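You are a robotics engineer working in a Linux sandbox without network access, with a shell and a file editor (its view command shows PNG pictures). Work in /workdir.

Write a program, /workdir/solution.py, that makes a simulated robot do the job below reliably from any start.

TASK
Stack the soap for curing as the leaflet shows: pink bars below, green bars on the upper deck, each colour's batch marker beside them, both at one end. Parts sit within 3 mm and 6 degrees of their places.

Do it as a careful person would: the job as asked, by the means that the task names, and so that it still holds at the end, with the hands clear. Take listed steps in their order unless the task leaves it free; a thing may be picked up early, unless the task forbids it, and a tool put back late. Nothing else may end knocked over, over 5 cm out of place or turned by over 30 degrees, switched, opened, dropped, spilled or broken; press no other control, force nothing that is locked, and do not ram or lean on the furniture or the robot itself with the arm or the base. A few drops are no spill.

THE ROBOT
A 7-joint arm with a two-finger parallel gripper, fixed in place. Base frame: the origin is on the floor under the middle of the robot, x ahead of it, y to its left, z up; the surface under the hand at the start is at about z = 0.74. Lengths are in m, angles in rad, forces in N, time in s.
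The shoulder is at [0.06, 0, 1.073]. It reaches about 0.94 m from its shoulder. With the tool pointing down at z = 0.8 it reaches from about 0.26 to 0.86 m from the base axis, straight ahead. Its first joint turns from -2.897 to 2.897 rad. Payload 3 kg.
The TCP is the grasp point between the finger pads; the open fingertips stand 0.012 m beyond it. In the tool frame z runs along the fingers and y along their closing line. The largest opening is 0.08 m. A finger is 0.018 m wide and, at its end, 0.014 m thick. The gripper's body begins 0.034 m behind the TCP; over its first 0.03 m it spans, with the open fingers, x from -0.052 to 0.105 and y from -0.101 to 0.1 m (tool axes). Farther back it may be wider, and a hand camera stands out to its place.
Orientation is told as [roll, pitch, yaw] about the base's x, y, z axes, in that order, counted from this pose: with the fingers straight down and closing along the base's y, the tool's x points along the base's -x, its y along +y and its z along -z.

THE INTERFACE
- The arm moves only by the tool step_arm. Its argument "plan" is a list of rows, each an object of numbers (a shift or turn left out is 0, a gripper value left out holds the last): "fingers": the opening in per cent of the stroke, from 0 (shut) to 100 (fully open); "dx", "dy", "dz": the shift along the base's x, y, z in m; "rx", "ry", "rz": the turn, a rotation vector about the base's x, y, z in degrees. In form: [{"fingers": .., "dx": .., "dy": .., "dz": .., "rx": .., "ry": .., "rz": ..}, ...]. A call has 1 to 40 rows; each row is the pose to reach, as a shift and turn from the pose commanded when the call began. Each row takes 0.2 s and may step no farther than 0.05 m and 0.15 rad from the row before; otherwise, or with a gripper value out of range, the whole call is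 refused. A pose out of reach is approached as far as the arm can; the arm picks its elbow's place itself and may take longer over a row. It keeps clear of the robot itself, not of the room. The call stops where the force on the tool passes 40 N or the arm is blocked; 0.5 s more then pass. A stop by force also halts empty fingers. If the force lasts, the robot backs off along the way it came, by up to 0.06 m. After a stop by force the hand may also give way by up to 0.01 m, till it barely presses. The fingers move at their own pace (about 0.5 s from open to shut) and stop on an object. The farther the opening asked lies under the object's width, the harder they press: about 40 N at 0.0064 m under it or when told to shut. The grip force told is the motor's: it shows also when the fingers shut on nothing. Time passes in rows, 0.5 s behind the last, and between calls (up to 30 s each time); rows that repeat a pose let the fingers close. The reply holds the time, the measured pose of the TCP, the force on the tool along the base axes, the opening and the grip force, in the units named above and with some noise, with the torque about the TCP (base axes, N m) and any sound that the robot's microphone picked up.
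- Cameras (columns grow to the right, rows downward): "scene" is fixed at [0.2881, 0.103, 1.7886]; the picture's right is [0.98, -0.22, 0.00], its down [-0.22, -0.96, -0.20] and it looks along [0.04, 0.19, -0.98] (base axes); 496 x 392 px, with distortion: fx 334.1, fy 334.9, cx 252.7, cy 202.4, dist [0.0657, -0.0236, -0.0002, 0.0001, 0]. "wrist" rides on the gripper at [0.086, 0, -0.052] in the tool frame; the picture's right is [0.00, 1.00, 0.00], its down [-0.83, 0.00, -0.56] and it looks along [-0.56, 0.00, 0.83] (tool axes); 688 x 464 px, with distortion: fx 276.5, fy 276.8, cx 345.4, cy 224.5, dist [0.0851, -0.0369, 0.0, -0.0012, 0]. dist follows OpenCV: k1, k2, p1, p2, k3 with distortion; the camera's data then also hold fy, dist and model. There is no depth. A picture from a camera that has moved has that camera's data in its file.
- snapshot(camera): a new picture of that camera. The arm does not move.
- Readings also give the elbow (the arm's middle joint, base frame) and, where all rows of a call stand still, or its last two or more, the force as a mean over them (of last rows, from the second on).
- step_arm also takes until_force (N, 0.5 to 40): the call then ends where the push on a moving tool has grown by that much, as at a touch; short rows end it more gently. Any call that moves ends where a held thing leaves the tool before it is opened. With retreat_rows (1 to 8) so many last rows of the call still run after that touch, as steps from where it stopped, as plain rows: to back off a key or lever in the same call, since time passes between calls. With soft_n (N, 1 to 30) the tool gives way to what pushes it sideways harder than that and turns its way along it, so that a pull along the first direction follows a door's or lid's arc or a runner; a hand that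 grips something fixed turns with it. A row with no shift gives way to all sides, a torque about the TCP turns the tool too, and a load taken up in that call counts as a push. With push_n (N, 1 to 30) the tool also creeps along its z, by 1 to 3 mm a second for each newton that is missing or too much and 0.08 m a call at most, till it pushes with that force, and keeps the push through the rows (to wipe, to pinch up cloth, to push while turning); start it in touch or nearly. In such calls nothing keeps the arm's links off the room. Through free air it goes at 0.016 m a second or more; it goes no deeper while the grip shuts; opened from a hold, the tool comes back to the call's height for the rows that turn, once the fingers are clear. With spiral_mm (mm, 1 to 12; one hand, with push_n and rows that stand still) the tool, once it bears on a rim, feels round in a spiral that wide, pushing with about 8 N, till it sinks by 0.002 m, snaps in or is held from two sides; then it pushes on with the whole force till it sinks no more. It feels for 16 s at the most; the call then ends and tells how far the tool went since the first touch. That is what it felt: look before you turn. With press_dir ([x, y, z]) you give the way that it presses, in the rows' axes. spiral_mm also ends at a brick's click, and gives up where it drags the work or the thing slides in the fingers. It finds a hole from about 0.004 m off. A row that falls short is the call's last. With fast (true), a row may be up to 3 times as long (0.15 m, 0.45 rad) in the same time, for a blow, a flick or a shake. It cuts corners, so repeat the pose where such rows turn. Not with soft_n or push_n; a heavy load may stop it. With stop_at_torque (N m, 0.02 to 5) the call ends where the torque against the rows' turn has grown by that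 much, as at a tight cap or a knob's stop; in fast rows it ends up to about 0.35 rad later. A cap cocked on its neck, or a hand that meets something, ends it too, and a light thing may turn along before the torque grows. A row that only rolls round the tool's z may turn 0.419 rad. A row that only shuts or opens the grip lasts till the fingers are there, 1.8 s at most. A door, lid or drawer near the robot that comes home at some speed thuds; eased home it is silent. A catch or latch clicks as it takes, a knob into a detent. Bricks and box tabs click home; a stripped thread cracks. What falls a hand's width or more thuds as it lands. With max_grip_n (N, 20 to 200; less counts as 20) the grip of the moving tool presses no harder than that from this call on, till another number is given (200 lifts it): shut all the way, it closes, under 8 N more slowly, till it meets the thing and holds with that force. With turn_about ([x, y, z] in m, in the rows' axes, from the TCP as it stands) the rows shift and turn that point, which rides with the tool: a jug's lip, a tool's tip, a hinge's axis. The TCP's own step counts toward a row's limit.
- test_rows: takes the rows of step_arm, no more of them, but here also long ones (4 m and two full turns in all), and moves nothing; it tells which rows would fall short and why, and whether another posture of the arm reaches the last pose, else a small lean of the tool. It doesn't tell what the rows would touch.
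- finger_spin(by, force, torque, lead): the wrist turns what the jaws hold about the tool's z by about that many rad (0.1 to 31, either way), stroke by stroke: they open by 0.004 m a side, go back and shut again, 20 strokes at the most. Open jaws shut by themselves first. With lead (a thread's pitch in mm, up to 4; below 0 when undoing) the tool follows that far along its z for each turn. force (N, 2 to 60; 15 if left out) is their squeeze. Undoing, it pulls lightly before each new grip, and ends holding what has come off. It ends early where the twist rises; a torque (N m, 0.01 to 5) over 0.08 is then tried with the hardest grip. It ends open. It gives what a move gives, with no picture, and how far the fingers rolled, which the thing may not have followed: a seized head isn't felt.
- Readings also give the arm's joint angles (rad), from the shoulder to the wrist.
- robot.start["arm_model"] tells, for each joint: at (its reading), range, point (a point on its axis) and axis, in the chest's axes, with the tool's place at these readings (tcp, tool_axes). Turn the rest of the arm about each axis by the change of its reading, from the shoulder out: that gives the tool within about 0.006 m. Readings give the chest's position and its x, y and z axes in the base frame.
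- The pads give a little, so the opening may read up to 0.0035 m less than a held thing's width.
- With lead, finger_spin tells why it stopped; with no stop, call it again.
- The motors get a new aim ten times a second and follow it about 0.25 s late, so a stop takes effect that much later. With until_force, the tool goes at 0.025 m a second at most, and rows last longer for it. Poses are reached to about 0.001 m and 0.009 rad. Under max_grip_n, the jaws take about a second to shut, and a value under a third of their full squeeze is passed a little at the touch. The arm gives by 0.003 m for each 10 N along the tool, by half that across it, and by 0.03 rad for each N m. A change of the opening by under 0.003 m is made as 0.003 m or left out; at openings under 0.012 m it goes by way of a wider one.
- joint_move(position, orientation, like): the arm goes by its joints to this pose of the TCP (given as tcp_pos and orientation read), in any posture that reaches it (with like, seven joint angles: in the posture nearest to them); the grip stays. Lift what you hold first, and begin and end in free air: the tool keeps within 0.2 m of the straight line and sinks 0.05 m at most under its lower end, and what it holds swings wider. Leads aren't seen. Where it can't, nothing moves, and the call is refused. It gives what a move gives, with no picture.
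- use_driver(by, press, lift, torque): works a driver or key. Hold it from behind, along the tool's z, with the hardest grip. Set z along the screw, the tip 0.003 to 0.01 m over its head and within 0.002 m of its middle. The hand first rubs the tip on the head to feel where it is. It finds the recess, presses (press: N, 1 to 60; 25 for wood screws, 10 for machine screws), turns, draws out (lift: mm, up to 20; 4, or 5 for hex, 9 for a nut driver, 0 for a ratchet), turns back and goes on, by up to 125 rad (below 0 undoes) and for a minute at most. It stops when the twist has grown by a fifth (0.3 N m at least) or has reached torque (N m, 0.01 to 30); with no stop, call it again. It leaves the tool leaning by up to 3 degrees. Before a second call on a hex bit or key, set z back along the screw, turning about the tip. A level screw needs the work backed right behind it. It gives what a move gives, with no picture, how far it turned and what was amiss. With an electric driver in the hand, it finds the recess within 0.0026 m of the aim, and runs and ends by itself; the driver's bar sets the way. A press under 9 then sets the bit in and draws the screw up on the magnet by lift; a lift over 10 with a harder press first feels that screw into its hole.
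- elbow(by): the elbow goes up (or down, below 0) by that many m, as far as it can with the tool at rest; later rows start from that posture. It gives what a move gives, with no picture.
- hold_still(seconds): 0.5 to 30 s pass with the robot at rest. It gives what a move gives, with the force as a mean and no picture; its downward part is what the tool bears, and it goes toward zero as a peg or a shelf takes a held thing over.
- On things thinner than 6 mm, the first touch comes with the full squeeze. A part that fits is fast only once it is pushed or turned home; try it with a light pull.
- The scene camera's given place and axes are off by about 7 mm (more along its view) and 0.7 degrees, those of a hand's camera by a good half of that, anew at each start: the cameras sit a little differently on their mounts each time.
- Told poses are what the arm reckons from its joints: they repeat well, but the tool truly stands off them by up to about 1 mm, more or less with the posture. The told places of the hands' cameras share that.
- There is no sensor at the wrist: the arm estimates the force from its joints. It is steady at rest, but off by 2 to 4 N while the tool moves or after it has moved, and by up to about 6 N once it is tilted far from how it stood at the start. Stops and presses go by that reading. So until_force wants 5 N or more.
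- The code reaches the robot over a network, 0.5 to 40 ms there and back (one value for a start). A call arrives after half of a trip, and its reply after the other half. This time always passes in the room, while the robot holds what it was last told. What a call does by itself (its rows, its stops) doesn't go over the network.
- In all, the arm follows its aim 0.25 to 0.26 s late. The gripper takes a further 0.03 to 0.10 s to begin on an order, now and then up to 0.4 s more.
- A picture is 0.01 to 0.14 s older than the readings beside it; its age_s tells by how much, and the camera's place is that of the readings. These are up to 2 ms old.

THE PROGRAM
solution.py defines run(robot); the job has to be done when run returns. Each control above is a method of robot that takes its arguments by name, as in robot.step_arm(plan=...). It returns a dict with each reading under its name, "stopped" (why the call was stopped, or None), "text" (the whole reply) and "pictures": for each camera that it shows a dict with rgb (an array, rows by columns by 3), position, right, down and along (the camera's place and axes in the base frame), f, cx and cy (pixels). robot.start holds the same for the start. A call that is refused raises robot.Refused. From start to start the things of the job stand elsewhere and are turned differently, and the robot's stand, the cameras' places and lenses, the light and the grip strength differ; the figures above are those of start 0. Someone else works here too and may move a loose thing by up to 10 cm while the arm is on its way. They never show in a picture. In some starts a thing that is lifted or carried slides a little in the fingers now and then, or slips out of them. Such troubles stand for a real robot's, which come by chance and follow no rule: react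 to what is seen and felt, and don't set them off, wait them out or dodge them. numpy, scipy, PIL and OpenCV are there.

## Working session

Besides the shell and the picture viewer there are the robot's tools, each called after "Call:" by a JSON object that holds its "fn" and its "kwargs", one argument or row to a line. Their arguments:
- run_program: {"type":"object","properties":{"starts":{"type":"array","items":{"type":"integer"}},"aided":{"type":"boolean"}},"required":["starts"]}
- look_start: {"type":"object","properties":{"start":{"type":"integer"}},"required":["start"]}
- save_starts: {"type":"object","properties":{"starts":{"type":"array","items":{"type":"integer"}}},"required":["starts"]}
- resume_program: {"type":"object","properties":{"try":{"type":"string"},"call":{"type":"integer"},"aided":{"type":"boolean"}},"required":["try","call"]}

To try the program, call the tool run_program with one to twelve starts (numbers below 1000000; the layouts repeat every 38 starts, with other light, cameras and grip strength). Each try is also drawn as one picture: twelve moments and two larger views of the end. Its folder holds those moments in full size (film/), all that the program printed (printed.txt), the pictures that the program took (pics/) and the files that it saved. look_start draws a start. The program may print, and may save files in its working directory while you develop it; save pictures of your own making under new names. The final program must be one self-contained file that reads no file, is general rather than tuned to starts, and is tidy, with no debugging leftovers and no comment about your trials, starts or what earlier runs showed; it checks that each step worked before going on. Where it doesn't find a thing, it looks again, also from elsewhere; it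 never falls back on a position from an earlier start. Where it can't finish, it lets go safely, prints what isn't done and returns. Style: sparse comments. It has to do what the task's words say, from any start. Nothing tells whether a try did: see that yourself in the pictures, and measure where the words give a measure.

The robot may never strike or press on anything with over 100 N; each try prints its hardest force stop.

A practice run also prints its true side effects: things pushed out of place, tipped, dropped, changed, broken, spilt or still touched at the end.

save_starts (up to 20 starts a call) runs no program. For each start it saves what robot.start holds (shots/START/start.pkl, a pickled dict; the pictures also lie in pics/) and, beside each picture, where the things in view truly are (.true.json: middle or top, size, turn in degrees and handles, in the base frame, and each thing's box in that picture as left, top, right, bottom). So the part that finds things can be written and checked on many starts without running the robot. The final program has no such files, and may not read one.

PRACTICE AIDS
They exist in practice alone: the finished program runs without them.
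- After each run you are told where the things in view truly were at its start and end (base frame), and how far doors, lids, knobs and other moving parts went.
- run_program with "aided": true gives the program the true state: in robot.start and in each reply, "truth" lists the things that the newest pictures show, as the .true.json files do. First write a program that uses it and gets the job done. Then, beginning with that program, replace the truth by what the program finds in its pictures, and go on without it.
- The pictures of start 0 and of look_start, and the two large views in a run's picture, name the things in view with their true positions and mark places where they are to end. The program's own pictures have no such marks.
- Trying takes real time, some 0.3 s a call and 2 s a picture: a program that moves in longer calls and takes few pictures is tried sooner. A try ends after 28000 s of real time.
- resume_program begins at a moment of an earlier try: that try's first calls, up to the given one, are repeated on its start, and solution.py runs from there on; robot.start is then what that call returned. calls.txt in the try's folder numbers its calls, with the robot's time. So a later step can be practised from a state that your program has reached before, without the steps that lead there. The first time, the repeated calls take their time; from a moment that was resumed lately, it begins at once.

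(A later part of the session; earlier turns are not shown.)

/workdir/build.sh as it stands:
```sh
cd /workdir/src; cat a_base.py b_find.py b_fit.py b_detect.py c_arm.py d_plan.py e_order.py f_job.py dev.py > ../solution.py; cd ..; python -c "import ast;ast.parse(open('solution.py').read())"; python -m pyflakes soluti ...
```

```bash
cd /workdir; sh build.sh; wc -l src/*.py solution.py; cat src/a_base.py
```

```text
   417 src/a_base.py
   227 src/b_detect.py
    98 src/b_find.py
   163 src/b_fit.py
   150 src/c_arm.py
   302 src/d_plan.py
    56 src/dev.py
   146 src/e_order.py
   380 src/f_job.py
    13 src/t_near.py
    15 src/t_reach.py
    25 src/t_survey.py
  1939 solution.py
  3931 total
"""Builds the soap curing stack in the leaflet's order: pink bars and marker, posts, deck, green bars and marker.

Poses are 4x4 matrices in the base frame, lengths in m, angles in rad.
"""
import itertools
from collections import Counter, namedtuple

import cv2
import numpy as np
from scipy import ndimage, sparse
from scipy.optimize import least_squares
from scipy.spatial import cKDTree
from scipy.spatial.transform import Rotation

TABLE = 0.74
DEG = np.pi / 180


class Failure(Exception):
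    """The job can't go on."""


class Setback(Exception):
    """A step didn't work out, or things aren't where they were."""


class Misfit(Setback):
    """The held thing sits in the hand otherwise than its move allows."""


# ---------------------------------------------------------------- poses

def shift(x=0.0, y=0.0, z=0.0):
    T = np.eye(4)
    T[:3, 3] = x, y, z
    return T


def turn(x=0.0, y=0.0, z=0.0):
    T = np.eye(4)
    T[:3, :3] = cv2.Rodrigues(np.array([x, y, z], float))[0]
    return T


def step(d):
    return shift(*d[:3]) @ turn(*d[3:])


def inv(T):
    out = np.eye(4)
    out[:3, :3] = T[:3, :3].T
    out[:3, 3] = -T[:3, 3] @ T[:3, :3]
    return out


def apply(T, points):
    return np.asarray(points) @ T[:3, :3].T + T[:3, 3]


def rotvec(T):
    return Rotation.from_matrix(T[:3, :3]).as_rotvec()


def heading(T):
    return np.arctan2(T[1, 0], T[0, 0])


def wrap(angle):
    return (angle + np.pi) % (2 * np.pi) - np.pi


def at_height(T, z):
    return shift(z=z - T[2, 3]) @ T


def backed(tool, distance):
    """A tool pose drawn back as nearly upward as it can be along its pads."""
    way = (0, 0, 1) - tool[2, 1] * tool[:3, 1]
    return shift(*(distance * way / norm(way))) @ tool


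def apart(A, B):
    """Distance and angle between two poses."""
    return norm(A[:3, 3] - B[:3, 3]), np.arccos(np.clip(((A[:3, :3] * B[:3, :3]).sum() - 1) / 2, -1, 1))


def norm(v):
    return np.linalg.norm(v, axis=-1)


def ramp(x, low, high):
    return np.clip((x - low) / (high - low), 0, 1)


DOWN = turn(y=np.pi)


# ---------------------------------------------------------------- shapes

class Solid:
    """A convex solid through rings of vertices (counter-clockwise, from the bottom up)."""

    def __init__(self, rings, sharp=True):
        rings = np.array(rings, float)
        levels, n = rings.shape[:2]
        self.corners = rings.reshape(-1, 3)
        self.centre = self.corners.mean(0)
        self.swollen = self.corners + 0.004 * np.sign(np.round(self.corners - self.centre, 6))
        after = np.roll(rings, -1, 1)
        normals = np.cross(after[:-1] - rings[:-1], rings[1:] - rings[:-1]).reshape(-1, 3)
        normals = np.vstack([normals / norm(normals)[:, None], [[0, 0, -1], [0, 0, 1]]])
        self.planes = np.c_[normals, -(normals @ self.corners.T).max(1)]
        self.edges = []
        for k, i in itertools.product(range(levels), range(n)):
            below = (k - 1) * n + i if k else -2
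            above = k * n + i if k < levels - 1 else -1
            self.edges.append((rings[k, i], after[k, i], below, above, sharp or k in (0, levels - 1)))
            if k < levels - 1:
                self.edges.append((rings[k, i], rings[k + 1, i], above, k * n + (i - 1) % n, sharp))

    def entry(self, eye, rays):
        """Where each ray from the eye enters the solid, in ray lengths; inf where it misses."""
        gap = self.planes[:, :3] @ eye + self.planes[:, 3]
        rate = rays @ self.planes[:, :3].T + 1e-12
        t = -gap / rate
        first = np.where(rate < 0, t, 0).max(1)
        last = np.where(rate > 0, t, np.inf).min(1)
        return np.where(first < last, first, np.inf)


def rectangle(xs, ys, z):
    x0, x1 = sorted(xs)
    y0, y1 = sorted(ys)
    return [(x0, y0, z), (x1, y0, z), (x1, y1, z), (x0, y1, z)]


def both(half, middle=0.0):
    return middle - half, middle + half


def box(xs, ys, zs):
    return Solid([rectangle(xs, ys, z) for z in sorted(zs)])


def lathe(*profile):
    a = np.arange(20) * np.pi / 10
    return Solid([np.c_[1.006 * r * np.cos(a), 1.006 * r * np.sin(a), np.full(20, z)] for r, z in profile], False)


def spread(a, b, spacing):
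    n = max(1, round(norm(np.subtract(b, a)) / spacing))
    return a + np.outer((np.arange(n) + 0.5) / n, np.subtract(b, a))


class Shape:
    """Convex solids, with sample points on their edges (for pictures) and faces (for clearance)."""

    def __init__(self, solids, spacing=0.0025, holes=()):
        self.solids, self.holes = solids, holes
        corners = np.vstack([s.corners for s in solids])
        self.low, self.high = corners.min(0), corners.max(0)
        self.boxes = np.array([np.c_[s.corners.min(0), s.corners.max(0)] for s in solids])
        self.centre = (self.low + self.high) / 2
        self.radius = norm(corners - self.centre).max()
        rows = [(p, (b - a) / norm(b - a), s.centre - p, s.planes[f], s.planes[g], sharp)
                for s in solids for a, b, f, g, sharp in s.edges for p in spread(a, b, spacing)]
        # Where solids adjoin there is no edge.
        rows = [row for row, gap in zip(rows, self.distance(np.array([r[0] + 3e-4 * np.array([r[3][:3] - r[4][:3], r[4][:3] - r[3][:3]]) for r in rows]).reshape(-1, 3)).reshape(-1, 2).min(1)) if gap > 0]
        for hole, a in itertools.product(holes, np.arange(16) * np.pi / 8):
            out = np.array([np.cos(a), np.sin(a), 0])
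            rows.append((hole + 0.0055 * out, (-out[1], out[0], 0), out, (0, 0, 1, 0), (0, 0, -1, 0), True))
        self.points, self.along, self.inward, self.face_a, self.face_b, self.sharp = map(np.array, zip(*rows))
        cells = np.random.default_rng(0).uniform(self.low, self.high, (4000, 3))
        self.body = cells[self.distance(cells) < -0.0015][:150]
        cell = max(0.005, 1.5 * spacing)
        cells = np.array(list(itertools.product(*(np.linspace(a, b, 2 + int((b - a) / cell)) for a, b in zip(self.low, self.high)))))
        cloud = np.vstack([corners, self.points, cells[abs(self.distance(cells) + 0.4 * cell) < 0.5 * cell]])
        self.cloud = cloud[np.unique(np.round(cloud / 0.002), axis=0, return_index=True)[1]]

    def distance(self, points):
        """Signed distance of points from the shape, a little low off its corners."""
        return np.min([(points @ s.planes[:, :3].T + s.planes[:, 3]).max(1) for s in self.solids], 0)

    def outline(self, eye):
        """Edge points that face the eye: places, directions, inward directions, and which lie on the silhouette."""
        eye = np.append(eye, 1)
        a, b = self.face_a @ eye > 0, self.face_b @ eye > 0
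        use = (a != b) | (a & b & self.sharp)
        return self.points[use], self.along[use], self.inward[use], (a != b)[use]


SLOTS = 0.046 * (np.arange(6) - 2.5)
RIDGES = 0.021 * (np.arange(4) - 1.5)
SLOT_DEPTH = 0.008
HOLE_X, HOLE_Y = 0.157, 0.040
HOLES = np.array([(x * HOLE_X, y * HOLE_Y, 0) for x in (-1, 1) for y in (-1, 0, 1)])
PEG, POST_BODY = 0.013, 0.095
DECK_HEIGHT, BASE_HEIGHT, HOLDER_HEIGHT = 0.018, 0.028, 0.016


def rack(height):
    solids = [Solid([rectangle(both(half, x), both(0.047), z)
                     for half, z in ((0.0085, -SLOT_DEPTH), (0.0085, -0.002), (0.0065, 0))])
              for x in 0.046 * np.arange(-3, 4)]
    for s in (-1, 1):
        solids += [box((s * 0.142, s * 0.172), both(0.055), (-DECK_HEIGHT, 0)),
                   box(both(0.142), (s * 0.047, s * 0.055), (-DECK_HEIGHT, 0)),
                   box(both(0.142), (s * 0.018, s * 0.032), (-0.014, -SLOT_DEPTH))]
    if height > DECK_HEIGHT:
        solids.append(box(both(0.172), both(0.055), (-height, -DECK_HEIGHT)))
    return Shape(solids, 0.005, HOLES)


# A rack's origin is the middle of its top; every other origin is the middle of the foot, with x across the thickness.
LOW_PEG = lathe((0.003, 0), (0.005, 0.003), (0.005, PEG))
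SHAPES = {
    "bar": Shape([box(both(0.013), both(0.044), (0, 0.064))]
                 + [Solid([rectangle(both(0.0125), both(0.0045, y), 0.064), rectangle(both(0.012), both(0.002, y), 0.066)])
                    for y in RIDGES]),
    "marker": Shape([box(both(0.006), both(0.022), (0.021, 0.051)), lathe((0.009, PEG), (0.009, 0.021)), LOW_PEG], 0.0015),
    "post": Shape([lathe((0.009, PEG), (0.009, PEG + POST_BODY)), LOW_PEG,
                   lathe((0.005, PEG + POST_BODY), (0.005, 0.118), (0.003, 0.121))]),
    "base": rack(BASE_HEIGHT),
    "deck": rack(DECK_HEIGHT),
    "holder": Shape([box(both(0.0675), both(0.020), (0, HOLDER_HEIGHT))], 0.004),
    "leaflet": Shape([Solid([rectangle(both(0.212), (0, 0.195), 0), rectangle(both(0.212), (0.140, 0.144), 0.266)])], 0.008),
}
SHAPES["leaflet"].cloud = SHAPES["leaflet"].cloud * (1.03, 1.03, 1.06) - (0, 0.006, 0)


class Thing:
    def __init__(self, kind, colour, T):
        self.kind, self.colour, self.T = kind, colour, T
        self.shape = SHAPES[kind]
        self.place = self.pose = None

    def __str__(self):
        return f"{self.colour} {self.kind}" if self.kind in ("bar", "marker") else self.kind

    @property
    def centre(self):
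        return apply(self.T, self.shape.centre)

    @property
    def upright(self):
        return self.T[2, 2] > 0.97

    @property
    def cloud(self):
        return apply(self.T, self.shape.cloud)

    @property
    def sort(self):
        return self.kind, self.colour

    @property
    def done(self):
        return self.place is not None and self.place.wants == self.sort

    def at(self, T):
        return Thing(self.kind, self.colour, T)

    def entry(self, eye, rays):
        out = np.full(len(rays), np.inf)
        to = self.centre - eye
        near = to @ to - (rays @ to) ** 2 / (rays ** 2).sum(1) < self.shape.radius ** 2
        if near.any():
            eye, rays = apply(inv(self.T), eye), rays[near] @ self.T[:3, :3]
            out[near] = np.min([s.entry(eye, rays) for s in self.shape.solids], 0)
        return out

    def distance(self, points):
        return self.shape.distance(apply(inv(self.T), points))

    def overlaps(self, other):
        if norm(self.centre - other.centre) > self.shape.radius + other.shape.radius:
            return False
        return any((a.distance(apply(b.T, b.shape.body)) < -0.001).mean() > 0.04 for a, b in ((self, other), (other, self)))


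def finger_solids(opening):
    """Both fingers as the hand camera sees them, slightly enlarged, in the tool frame."""
    levels = ((-0.045, 0.008, 0.027), (-0.022, 0.008, 0.027), (-0.007, 0, 0.0155), (0.0105, 0, 0.0155))
    solids = []
    for s in (-1, 1):
        rings = [rectangle(both(0.0105), (s * (opening / 2 + a - 0.0012), s * (opening / 2 + b)), z) for z, a, b in levels]
        solids += [Solid(rings[k:k + 2]) for k in range(3)]
    return solids


def hand_boxes(opening):
    """The gripper as boxes in the tool frame (rows of x, y and z spans); the first ten are the fingers."""
    w = opening / 2
    steps = ((0, 0.0145, -0.007, 0.012), (0, 0.0163, -0.0105, -0.007), (0, 0.0182, -0.013, -0.0105),
             (0.003, 0.021, -0.018, -0.013), (0.005, 0.026, -0.036, -0.018))
    fingers = [(both(0.009), sorted((s * (w + a), s * (w + b))), (z0, z1)) for s in (-1, 1) for a, b, z0, z1 in steps]
    return np.array(fingers + [
        (both(0.021), both(0.102), (-0.065, -0.034)), (both(0.032), both(0.104), (-0.130, -0.065)),
        ((-0.053, -0.02), both(0.020), (-0.088, -0.038)), ((0.068, 0.108), both(0.018), (-0.082, -0.038)),
        ((0.02, 0.08), both(0.008), (-0.120, -0.060)), (both(0.05), both(0.05), (-0.300, -0.105)),
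        (both(0.045), both(0.095), (-0.165, -0.130))])


# ---------------------------------------------------------------- pictures

def chroma(rgb):
    log = np.log(cv2.GaussianBlur(rgb.astype(np.float32), (0, 0), 0.8) + 6)
    return np.stack([log[..., 0] - log[..., 1], log[..., 2] - log[..., 1]], -1)


def colour_cast(picture):
    values = chroma(picture["rgb"])[picture["rgb"][..., 1] > 50]
    cast = np.array([0.03, -0.08])
    for reach in (0.16, 0.1):
        cast = np.median(np.vstack([values[norm(values - cast) < reach], cast]), 0)
    return cast.astype(np.float32)


class View:
    """A picture with its camera model, the likeness of each pixel to each colour, and the fingers in it."""

    # hue and half its width in degrees, and the saturations between which the likeness rises
    COLOURS = {"pink": (14, 32, 0.09, 0.19), "green": (-140, 38, 0.07, 0.16), "blue": (128, 30, 0.07, 0.16),
               "wood": (-57, 22, 0.15, 0.26), "brown": (-43, 17, 0.28, 0.45)}

    def __init__(self, picture, cast, fix=np.eye(4), tool=None, opening=None):
        self.rgb = picture["rgb"]
        self.smooth = cv2.GaussianBlur(self.rgb, (0, 0), 0.6)
        u, _, vt = np.linalg.svd(np.array([picture["right"], picture["down"], picture["along"]]).T)
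        self.told = shift(*picture["position"])
        self.told[:3, :3] = u @ vt
        self.T = self.told @ fix
        self.f = np.array([picture["f"], picture.get("fy", picture["f"])])
        self.c = np.array([picture["cx"], picture["cy"]])
        self.dist = np.array(picture.get("dist", np.zeros(5)), float)
        self.size = np.array(self.rgb.shape[1::-1])
        self.tool, self.opening = tool, opening
        raw = chroma(self.rgb)
        self.like = self.classify(raw - cast, self.COLOURS)
        # Overexposure washes out both the colour and the cast.
        glare = ramp(self.smooth.max(-1).astype(np.float32), 200, 232)
        for name, like in self.classify(2.2 * raw, ("pink", "green")).items():
            self.like[name] = np.maximum(self.like[name], glare * like)
        self.like["white"] = ramp(norm(raw - cast), 0.2, 0.11) * ramp(self.smooth[..., 1].astype(np.float32), 25, 45)
        self.like["dark"] = ramp(self.smooth.max(-1).astype(np.float32), 42, 26) * (1 - self.like["blue"])
        self.frame = np.ones(self.rgb.shape[:2], np.uint8)
        self.frame[-16:] = tool is None
        self.free = self.frame.copy()
        if tool is not None:
            for solid in finger_solids(opening):
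                self.paint(self.free, apply(tool, solid.corners), 0)

    def classify(self, c, names):
        hue, saturation = np.degrees(np.arctan2(c[..., 1], c[..., 0])), norm(c)
        return {name: ramp(abs((hue - h + 180) % 360 - 180), w + 6, w - 6) * ramp(saturation, low, high)
                for name in names for h, w, low, high in [self.COLOURS[name]]}

    @property
    def eye(self):
        return self.T[:3, 3]

    def project(self, points):
        q = (np.asarray(points) - self.eye) @ self.T[:3, :3]
        z = np.maximum(q[..., 2], 1e-4)
        x, y = q[..., 0] / z, q[..., 1] / z
        r = np.minimum(x * x + y * y, 2.6)
        k1, k2, p1, p2, k3 = self.dist
        g = 1 + r * (k1 + r * (k2 + r * k3))
        xc, yc = np.clip(x, -2, 2), np.clip(y, -2, 2)
        uv = np.stack([x * g + 2 * p1 * xc * yc + p2 * (r + 2 * xc * xc), y * g + p1 * (r + 2 * yc * yc) + 2 * p2 * xc * yc], -1)
        return np.clip(uv * self.f + self.c, -2e4, 2e4)

    def rays(self, uv):
        camera = np.array([[self.f[0], 0, self.c[0]], [0, self.f[1], self.c[1]], [0, 0, 1]])
        xy = cv2.undistortPoints(np.array(uv, float).reshape(-1, 1, 2), camera, self.dist)[:, 0]
        return np.c_[xy, np.ones(len(xy))] @ self.T[:3, :3].T

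    def on_level(self, uv, z):
        rays = self.rays(uv)
        return self.eye + rays * ((z - self.eye[2]) / np.minimum(rays[:, 2:], -0.02))

    def paint(self, image, points, value):
        hull = cv2.convexHull(np.round(self.project(points)).astype(np.int32))
        cv2.fillConvexPoly(image, hull, value)

    def hide(self, thing):
        for solid, image in itertools.product(thing.shape.solids, (self.free, self.frame)):
            self.paint(image, apply(thing.T, solid.swollen), 0)

    def likeness(self, thing, uv):
        own = sample(self.like[thing.colour], uv)
        also = {"marker": {"white": 0.7}, "post": {"wood": 0.4, "dark": 0.6}}.get(thing.kind, {})
        return np.max([own] + [weight * sample(self.like[name], uv) for name, weight in also.items()], 0)

    def sees(self, points, things, depth=None):
        """Which points lie in the picture with nothing before them (or before `depth` along their rays)."""
        uv, local = self.project(points), apply(inv(self.tool), points)
        held = (abs(local[:, 1]) < self.opening / 2 + 0.002) & (local[:, 2] < 0.03) | (local[:, 0] > 0.011)
        keep = np.where(held, sample(self.frame, uv), sample(self.free, uv)) > 0.99
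        rays = points[keep] - self.eye
        first = np.min([t.entry(self.eye, rays) for t in things] + [np.full(len(rays), np.inf)], 0)
        keep[keep] = first > (1 if depth is None else depth[keep]) - 0.0008 / norm(rays)
        return keep


def sample(image, uv, method=cv2.INTER_LINEAR):
    if not uv.size:
        return np.zeros(uv.shape[:-1] + image.shape[2:], np.float32)
    grid = np.asarray(uv, np.float32).reshape(-1, uv.shape[-2], 2)
    out = cv2.remap(image, grid, None, method, borderMode=cv2.BORDER_CONSTANT, borderValue=0)
    return out.reshape(uv.shape[:-1] + image.shape[2:]).astype(np.float32)


def level_grid(centre, half, z, cell):
    a = np.arange(-round(half / cell), round(half / cell) + 1) * cell
    x, y = np.meshgrid(centre[0] + a, centre[1] + a)
    return np.stack([x, y, np.full(x.shape, z)], -1)
```

```bash
cd /workdir; cat src/f_job.py
```

```text
# ---------------------------------------------------------------- the job

PARTS = ([("bar", "pink"), ("bar", "green")] * 6 + [("marker", "pink"), ("marker", "green")]
         + [("post", "brown")] * 4 + [("holder", "wood")] * 2 + [("base", "wood"), ("deck", "wood")])
# A spot to look at (from the middle of the base's foot), the way to face in degrees, and the camera's height over it.
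TABLE_VIEWS = [((-0.17, -0.13, 0), 90, 0.34), ((-0.31, -0.06, 0), 70, 0.34), ((-0.30, 0.11, 0), 90, 0.34),
               ((-0.02, -0.06, 0), 15, 0.27), ((0.02, -0.08, 0), 175, 0.27),
               ((0.30, 0.11, 0), 90, 0.34), ((0.31, -0.06, 0), 110, 0.34), ((0.17, -0.13, 0), 90, 0.34)]
STACK_VIEWS = [((0.08, -0.02, 0.14), 90, 0.22), ((-0.08, -0.02, 0.14), 90, 0.22)]
SNUG = (0.0002, 0.0002, 0.0002, 0.002, 0.002, 0.002)
PROBES = 0.0025 * np.array([(0, 0), (0, 0), (1, 0), (-1, 0), (0, 1), (0, -1), (2, 0), (-2, 0)])


class Job:
    def __init__(self, robot):
        self.robot, self.arm = robot, Arm(robot)
        self.kinematics = self.arm.kinematics
        picture = robot.start["pictures"]["wrist"]
        self.cast, self.fix = colour_cast(picture), np.eye(4)
        self.first = View(picture, self.cast, tool=self.arm.T, opening=self.arm.width)
        self.mount = inv(self.arm.T) @ self.first.told
        self.things, self.planner = [], None
        self.held = self.grasp = self.in_hand = None
        self.begun, self.moves, self.alarms, self.redone = False, 0, Counter(), Counter()

    # -- looking

    def look(self):
        if self.held:
            self.held.T = self.arm.T @ self.in_hand
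        return View(self.robot.snapshot(camera="wrist")["pictures"]["wrist"], self.cast, self.fix, self.arm.T, self.arm.width)

    def others(self, *things):
        return [t for t in self.things if t not in things]

    def viewpoint(self, spot, yaw, height, pitch):
        """The tool pose at which the hand camera has a spot in the middle of its picture."""
        R = turn(z=yaw) @ turn(y=pitch) @ DOWN
        camera = R @ self.mount
        return shift(*(spot + camera[:3, 2] * height / camera[2, 2] - camera[:3, 3])) @ R

    def find_table(self):
        """Finds the racks, the leaflet and the table from high above."""
        picture = self.robot.start["pictures"]["scene"]
        scene = View(picture, colour_cast(picture))
        centre = table_centre([scene, self.first])
        self.arm.move(at_height(self.arm.T, max(1.13, self.arm.T[2, 3])))
        for swing in (0, 0.25, -0.25, 0.6, -0.6):
            ahead = self.arm.T[:3, 3] if centre is None else centre
            yaw = self.kinematics.bearing(shift(*ahead)) + swing
            away = turn(z=yaw)[:3, 0]
            far = np.clip(norm((ahead - self.kinematics.shoulder)[:2]), 0.5, 0.7)
            spot = np.append((self.kinematics.shoulder + far * away)[:2], TABLE)
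            self.arm.move(self.viewpoint(spot, yaw, 0.5, 12 * DEG), rest=1)
            view = self.look()
            racks = find_racks(view, spot, away)
            leaflet = racks and find_leaflet([view, scene], racks[0])
            if leaflet:
                self.things += [*racks, leaflet]
                self.planner = Planner(self.things, Table([view, scene], leaflet), self.kinematics)
                return view
        raise Failure("the rack and the leaflet aren't in sight")

    def visit(self, spot, yaw, height, pitches):
        """A picture of a spot from about this side and height, in a list that is empty if the hand can't go there."""
        space = self.planner.space(self.things, self.held)
        for rise, pitch in itertools.product((0, 0.06, 0.12), pitches):
            T = self.viewpoint(spot, yaw, height + rise, pitch * DEG)
            if space.reaches(T) and space.gaps(T, hand_boxes(0.08)).min() > 0.02 and (rows := self.route(T, 0.08)):
                self.follow(rows, 0.08)
                view = self.look()
                if self.held:
                    view.hide(self.held)
                return [view]
        return []

    def tour(self, stations, swing=0):
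        """Pictures from the stations, turned round their spots by `swing` degrees."""
        base = self.planner.base.T @ shift(z=-BASE_HEIGHT)
        return [view for spot, yaw, height in stations
                for view in self.visit(apply(base, spot), heading(base) + (yaw + swing) * DEG, height, (12, 0, -12, -24))]

    def examine(self, thing, views):
        """Finds a thing anew from close by, from all sides."""
        middle = self.kinematics.bearing(thing.T)
        yaws = sorted(middle + wrap(heading(thing.T) + a * DEG - middle) for a in (0, 90, 180, 270))
        close = [view for yaw in yaws for view in self.visit(thing.centre, yaw, 0.19, (0, -12, 12, -24, 24))]
        self.things.remove(thing)
        views, others = close + views * (len(close) < 3), self.others(self.held)
        for found in search(views, [thing.sort], others, self.planner.table):
            if found.kind == "bar":
                found.T = right_way_up(found, views, others)
            log("examined", found, n=len(close), at=1000 * found.centre, z=found.T[2, :3])
            self.things.append(found)

    def first_survey(self):
        views, racks = [self.find_table()], self.things[:2]
        for swing in (0, 25, -25):
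            views += self.tour(TABLE_VIEWS, swing)
            fix = calibrate(views, racks)
            if fix is not None:
                self.fix = fix
                leaflet = self.things[2]
                leaflet.T = (find_leaflet(views, racks[0]) or leaflet).T
                self.planner.table = Table(views, leaflet)
                return self.take_stock(views) or self.survey()
        raise Failure("the holes of the rack can't be made out")

    def survey(self):
        for swing in (0, 25, -25):
            if self.take_stock(self.tour(TABLE_VIEWS + STACK_VIEWS * self.planner.deck.done, swing)):
                return
        raise Failure("can't find the " + ", ".join(str(Thing(*sort, None)) for sort in self.lost()))

    def lost(self):
        return list((Counter(PARTS) - Counter(t.sort for t in self.things)).elements())

    def take_stock(self, views):
        """Brings the known things up to date and searches for the rest. Returns whether all are known."""
        for thing in self.others(self.held):
            if thing.kind != "leaflet" and not self.covered(thing):
                trial, others = thing.at(thing.T), self.others(thing, self.held)
                support = fit(trial, views, others, ON_TABLE)
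                fill, seen = filling(trial, views, others)
                log("stock", thing, sup=support, fill=fill, seen=seen, moved=apart(trial.T, thing.T))
                distance, angle = apart(trial.T, thing.T)
                settled = thing.place or any(t.place and t.place.support is thing for t in self.things)
                unmoved = settled or support > 0.35 and fill > 0.7 and distance < 0.002 and angle < 2 * DEG
                if seen > 0.6 and (fill < 0.4 or not unmoved and not sure(thing, support)):
                    self.things.remove(thing)
                elif support > 0.5 and (distance > 0.005 or angle > 6 * DEG and thing.kind != "post") or not settled and thing is not self.planner.base:
                    thing.T, thing.place = trial.T, None
                    self.settle(thing)
        doubtful = []
        for thing, plain in search(views, self.lost(), self.others(self.held), self.planner.table).items():
            if thing.kind in ("base", "deck"):
                self.find_again(thing)
            else:
                self.things.append(thing)
                doubtful += [thing] * (not plain or self.begun)
        for thing in doubtful:
            self.examine(thing, views)
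        return not self.lost()

    def find_again(self, found):
        rack = getattr(self.planner, found.kind)
        turned = found.T @ turn(z=np.pi)
        rack.T, rack.place = min(found.T, turned, key=lambda T: apart(T, rack.T)[1]), None
        self.things.insert(0, rack)
        self.settle(rack)

    def covered(self, thing):
        return self.planner.deck.done and thing.done and thing.colour in ("pink", "brown")

    def check(self, view, spot):
        """Makes sure that the things round a spot are where they are thought to be, and no others."""
        if self.alarms[self.moves] >= 2:
            return
        for thing in self.others(self.held):
            if thing.kind != "leaflet" and not self.covered(thing) and norm(thing.centre - spot) < 0.15 + thing.shape.radius:
                fill, seen = filling(thing, [view], self.others(thing))
                if seen > 0.4 and fill < 0.25:
                    self.alarms[self.moves] += 1
                    raise Setback(f"the {thing} isn't where it was")
        if stray_area(view, self.things, spot) > 2.5e-4:
            self.alarms[self.moves] += 1
            raise Setback("something new is in the way")

    def locate(self, thing, view, margin):
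        """Measures a thing's pose anew and takes it over if it fits better by the margin; what stands on it moves along."""
        same, moved, others = thing.at(thing.T), thing.at(thing.T), self.others(thing)
        kept = fit(same, [view], others, SNUG, (0.002, 0.001))
        best = refit(moved, [view], others, ON_TABLE, NUDGES)
        log("locate", thing, kept=kept, best=best, moved=apart(moved.T, thing.T))
        if max(kept, best) < 0.3:
            raise Setback(f"the {thing} isn't where it was")
        if best > kept + margin:
            thing.T = moved.T
            self.settle(thing)

    def settle(self, support):
        for thing in self.things:
            if thing.place and thing.place.support is support:
                thing.T = support.T @ thing.pose
                self.settle(thing)

    def watch_load(self):
        view = self.look()
        self.held.T = find_slide(self.held, view, self.others(self.held))
        self.in_hand = inv(view.tool) @ self.held.T
        return view

    # -- moving

    def route(self, T, opening, low=False):
        space = self.planner.space(self.things, self.held)
        if not self.held:
            return space.route(self.arm.aim, T, max(opening, self.arm.width))
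        carry = self.arm.aim, T, self.arm.width, (self.held.shape, self.in_hand)
        return low and space.low_route(*carry) or space.route(*carry)

    def follow(self, rows, opening=None, **options):
        stopped = self.arm.follow(rows, None if self.held else opening, **options)
        self.mind_load()
        if stopped:
            raise Setback(f"the arm stopped: {stopped}")

    def mind_load(self):
        if self.held and (self.arm.width < 0.006 or "left the tool" in (self.arm.reply["stopped"] or "")):
            thing, self.held = self.held, None
            self.things.remove(thing)
            raise Setback(f"the {thing} slipped out")

    def travel(self, T, opening=None):
        awkward = -T[2, 2] < np.cos(22 * DEG) or self.kinematics.slack(T) < 0.06
        if awkward:
            self.arm.lift_elbow()
        rows = self.route(T, opening, low=True)
        log("travel", self.held, rows=len(rows or ()), top=1000 * max(P[2, 3] for P in rows or [T]))
        stopped = rows and self.arm.follow(rows, None if self.held else opening)
        self.mind_load()
        distance, angle = apart(self.arm.T, T)
        if stopped or distance > 0.006 or angle > 0.04:
            self.planner.barred.append(T)
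            raise Setback(f"the arm doesn't get there: {stopped or 'no free way'}")
        if awkward:
            self.arm.lift_elbow()

    def rise(self, height):
        self.follow(self.kinematics.between(self.arm.aim, backed(self.arm.aim, height), 0.015))

    def pick(self, move):
        thing, grasp = move.thing, move.grasp
        planned = thing.T @ grasp.before
        opening = self.planner.space(self.things, thing).rate(planned, grasp.span, thing)[1]
        hover = np.clip(thing.cloud[:, 2].max() + 0.045 - planned[2, 3], max(0.05, TABLE + 0.095 - planned[2, 3]), 0.08)
        self.travel(backed(planned, hover), opening)
        view = self.look()
        self.check(view, thing.centre)
        self.locate(thing, view, -0.05)
        T = thing.T @ grasp.before
        if apart(T, planned)[0] > 0.003 and not self.planner.space(self.things, thing).allows(move):
            raise Setback(f"the {thing} has shifted")
        if self.arm.move(backed(T, hover - 0.005), T, rest=1, until_force=10):
            self.planner.barred.append(T)
            self.rise(0.06)
            raise Setback(f"the hand met something on its way down to the {thing}")
        self.arm.grip(0)
        off = inv(self.arm.T) @ T
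        log("grip", thing, width=1000 * self.arm.width, off=1000 * off[:3, 3], r=rotvec(off) / DEG, lean=np.arccos(-T[2, 2]) / DEG, at=1000 * grasp.after[:3, 3])
        if abs(self.arm.width - grasp.width) > 0.004:
            self.arm.grip(opening)
            self.rise(0.06)
            raise Setback(f"the grip on the {thing} failed")
        self.held, self.grasp, thing.place = thing, grasp, None
        self.in_hand = shift(off[0, 3], 0, off[2, 3]) @ inv(grasp.after)
        self.rise(0.025)

    def lower(self, move, offset):
        """Lowers the held thing till it touches, giving way sideways in a hole. Returns how far it is from its seat."""
        depth = move.place.depth
        T = shift(*apply(turn(z=heading(self.arm.aim)), (*offset, 0))) @ move.goal @ inv(self.in_hand)
        above, lowest = shift(z=depth + 0.005) @ T, min(T[2, 3], (move.goal @ self.grasp.after)[2, 3]) - 0.004
        self.follow(self.kinematics.between(self.arm.aim, above, 0.01) + [above])
        off = inv(T) @ self.arm.T
        for force in (8, 12, 12):
            touched = self.arm.move(at_height(T, lowest), until_force=force)
            self.mind_load()
            short = self.arm.T[2, 3] - T[2, 3]
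            log("down", move.thing, off=1000 * off[:3, 3], r=rotvec(off) / DEG, touched=bool(touched), short=1000 * short, f=self.arm.reply["force"])
            if not 0.002 < short < depth - 0.002:
                break
            T = shift(*np.clip(2e-4 * np.array(self.arm.reply["force"][:2]), -0.002, 0.002)) @ at_height(self.arm.T, T[2, 3])
        if abs(short) > 0.002:
            self.watch_load()
        return (self.arm.T @ self.in_hand)[2, 3] - move.goal[2, 3]

    def put(self, move):
        thing, place = move.thing, move.place
        self.travel(shift(z=place.depth + 0.032) @ move.goal @ inv(self.in_hand))
        view = self.watch_load()
        self.check(view, place.point)
        if place.depth and thing.kind != "deck":
            self.locate(place.support, view, 0.08)
        space = self.planner.space(self.things, thing)
        opening = space.rate(move.goal @ inv(self.in_hand), self.grasp.width, thing.at(move.goal))[1]
        if opening is None:
            raise Misfit(f"the {thing} has turned in the fingers")
        for offset in PROBES if place.depth else PROBES[:2]:
            if self.lower(move, offset) < 0.0045:
                break
            self.rise(0.006)
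        else:
            self.rise(0.02)
            raise Setback(f"the {thing} doesn't go in")
        self.arm.grip(opening)
        thing.T, thing.place, thing.pose, self.held = move.goal, place, move.pose, None
        self.moves += 1
        self.rise(0.05)
        self.inspect(thing)

    def inspect(self, thing):
        """Looks at a thing that was just put down; if it is off its place, it will be taken up again."""
        view, found = self.look(), thing.at(thing.T)
        support = fit(found, [view], self.others(thing), ON_TABLE)
        distance, angle = apart(found.T, thing.T)
        log("put", thing, sup=support, d=1000 * (inv(thing.T) @ found.T)[:3, 3], r=rotvec(inv(thing.T) @ found.T) / DEG)
        if support < 0.3:
            raise Setback(f"the {thing} doesn't stand as it should")
        crooked = distance > 0.0027 and thing.kind == "bar" or angle > 3.5 * DEG and thing.kind == "marker"
        if not thing.done or crooked and self.redone[thing] < 2:
            self.redone[thing] += thing.done
            thing.T, thing.place = found.T, None

    def holding(self):
        return self.held and self.grasp._replace(after=inv(self.in_hand))

    def put_aside(self):
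        self.put(self.planner.aside(self.held, self.holding()))

    def recover(self, again):
        self.rise(max(0.01, TABLE + 0.13 - self.arm.T[2, 3]))
        if self.held and (again or self.held is self.planner.deck):
            self.put_aside()
        self.survey()

    def let_go(self):
        """Puts down what the hand holds, on a spare place or else right below."""
        try:
            if self.held:
                self.put_aside()
        except (Failure, Setback):
            if self.held:
                self.arm.move(at_height(self.arm.aim, TABLE + 0.013), until_force=8)
                self.arm.grip(self.arm.width + 0.006)
                self.arm.move(shift(z=0.08) @ self.arm.aim)

    def next_move(self):
        try:
            return self.planner.next_move(self.held, self.holding())
        except Failure:
            if not self.planner.barred:
                raise
            self.planner.barred.clear()
            return self.next_move()

    def work(self):
        self.first_survey()
        self.begun, setbacks, unsure = True, Counter(), False
        while self.moves < 70 and setbacks[self.moves] < 6:
            try:
                if unsure:
                    self.recover(setbacks[self.moves] in (2, 4))
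                    unsure = False
                if not any(self.planner.missing()):
                    for view in self.tour(STACK_VIEWS):
                        self.check(view, self.planner.deck.centre)
                    return
                move = self.next_move()
                log("MOVE", move.thing, cost=move.cost, to=move.place.wants or getattr(move.place.support, "kind", "table"))
                if not self.held:
                    self.pick(move)
                self.put(move)
            except Setback as setback:
                print(f"Setback: {setback}.")
                setbacks[self.moves] += 1
                unsure = unsure or not isinstance(setback, Misfit)
        raise Failure("too many setbacks")


def run(robot):
    job = Job(robot)
    try:
        job.work()
        print("The stack is complete.")
    except (Failure, Setback) as failure:
        job.let_go()
        print(f"Not finished: {failure}.")
```

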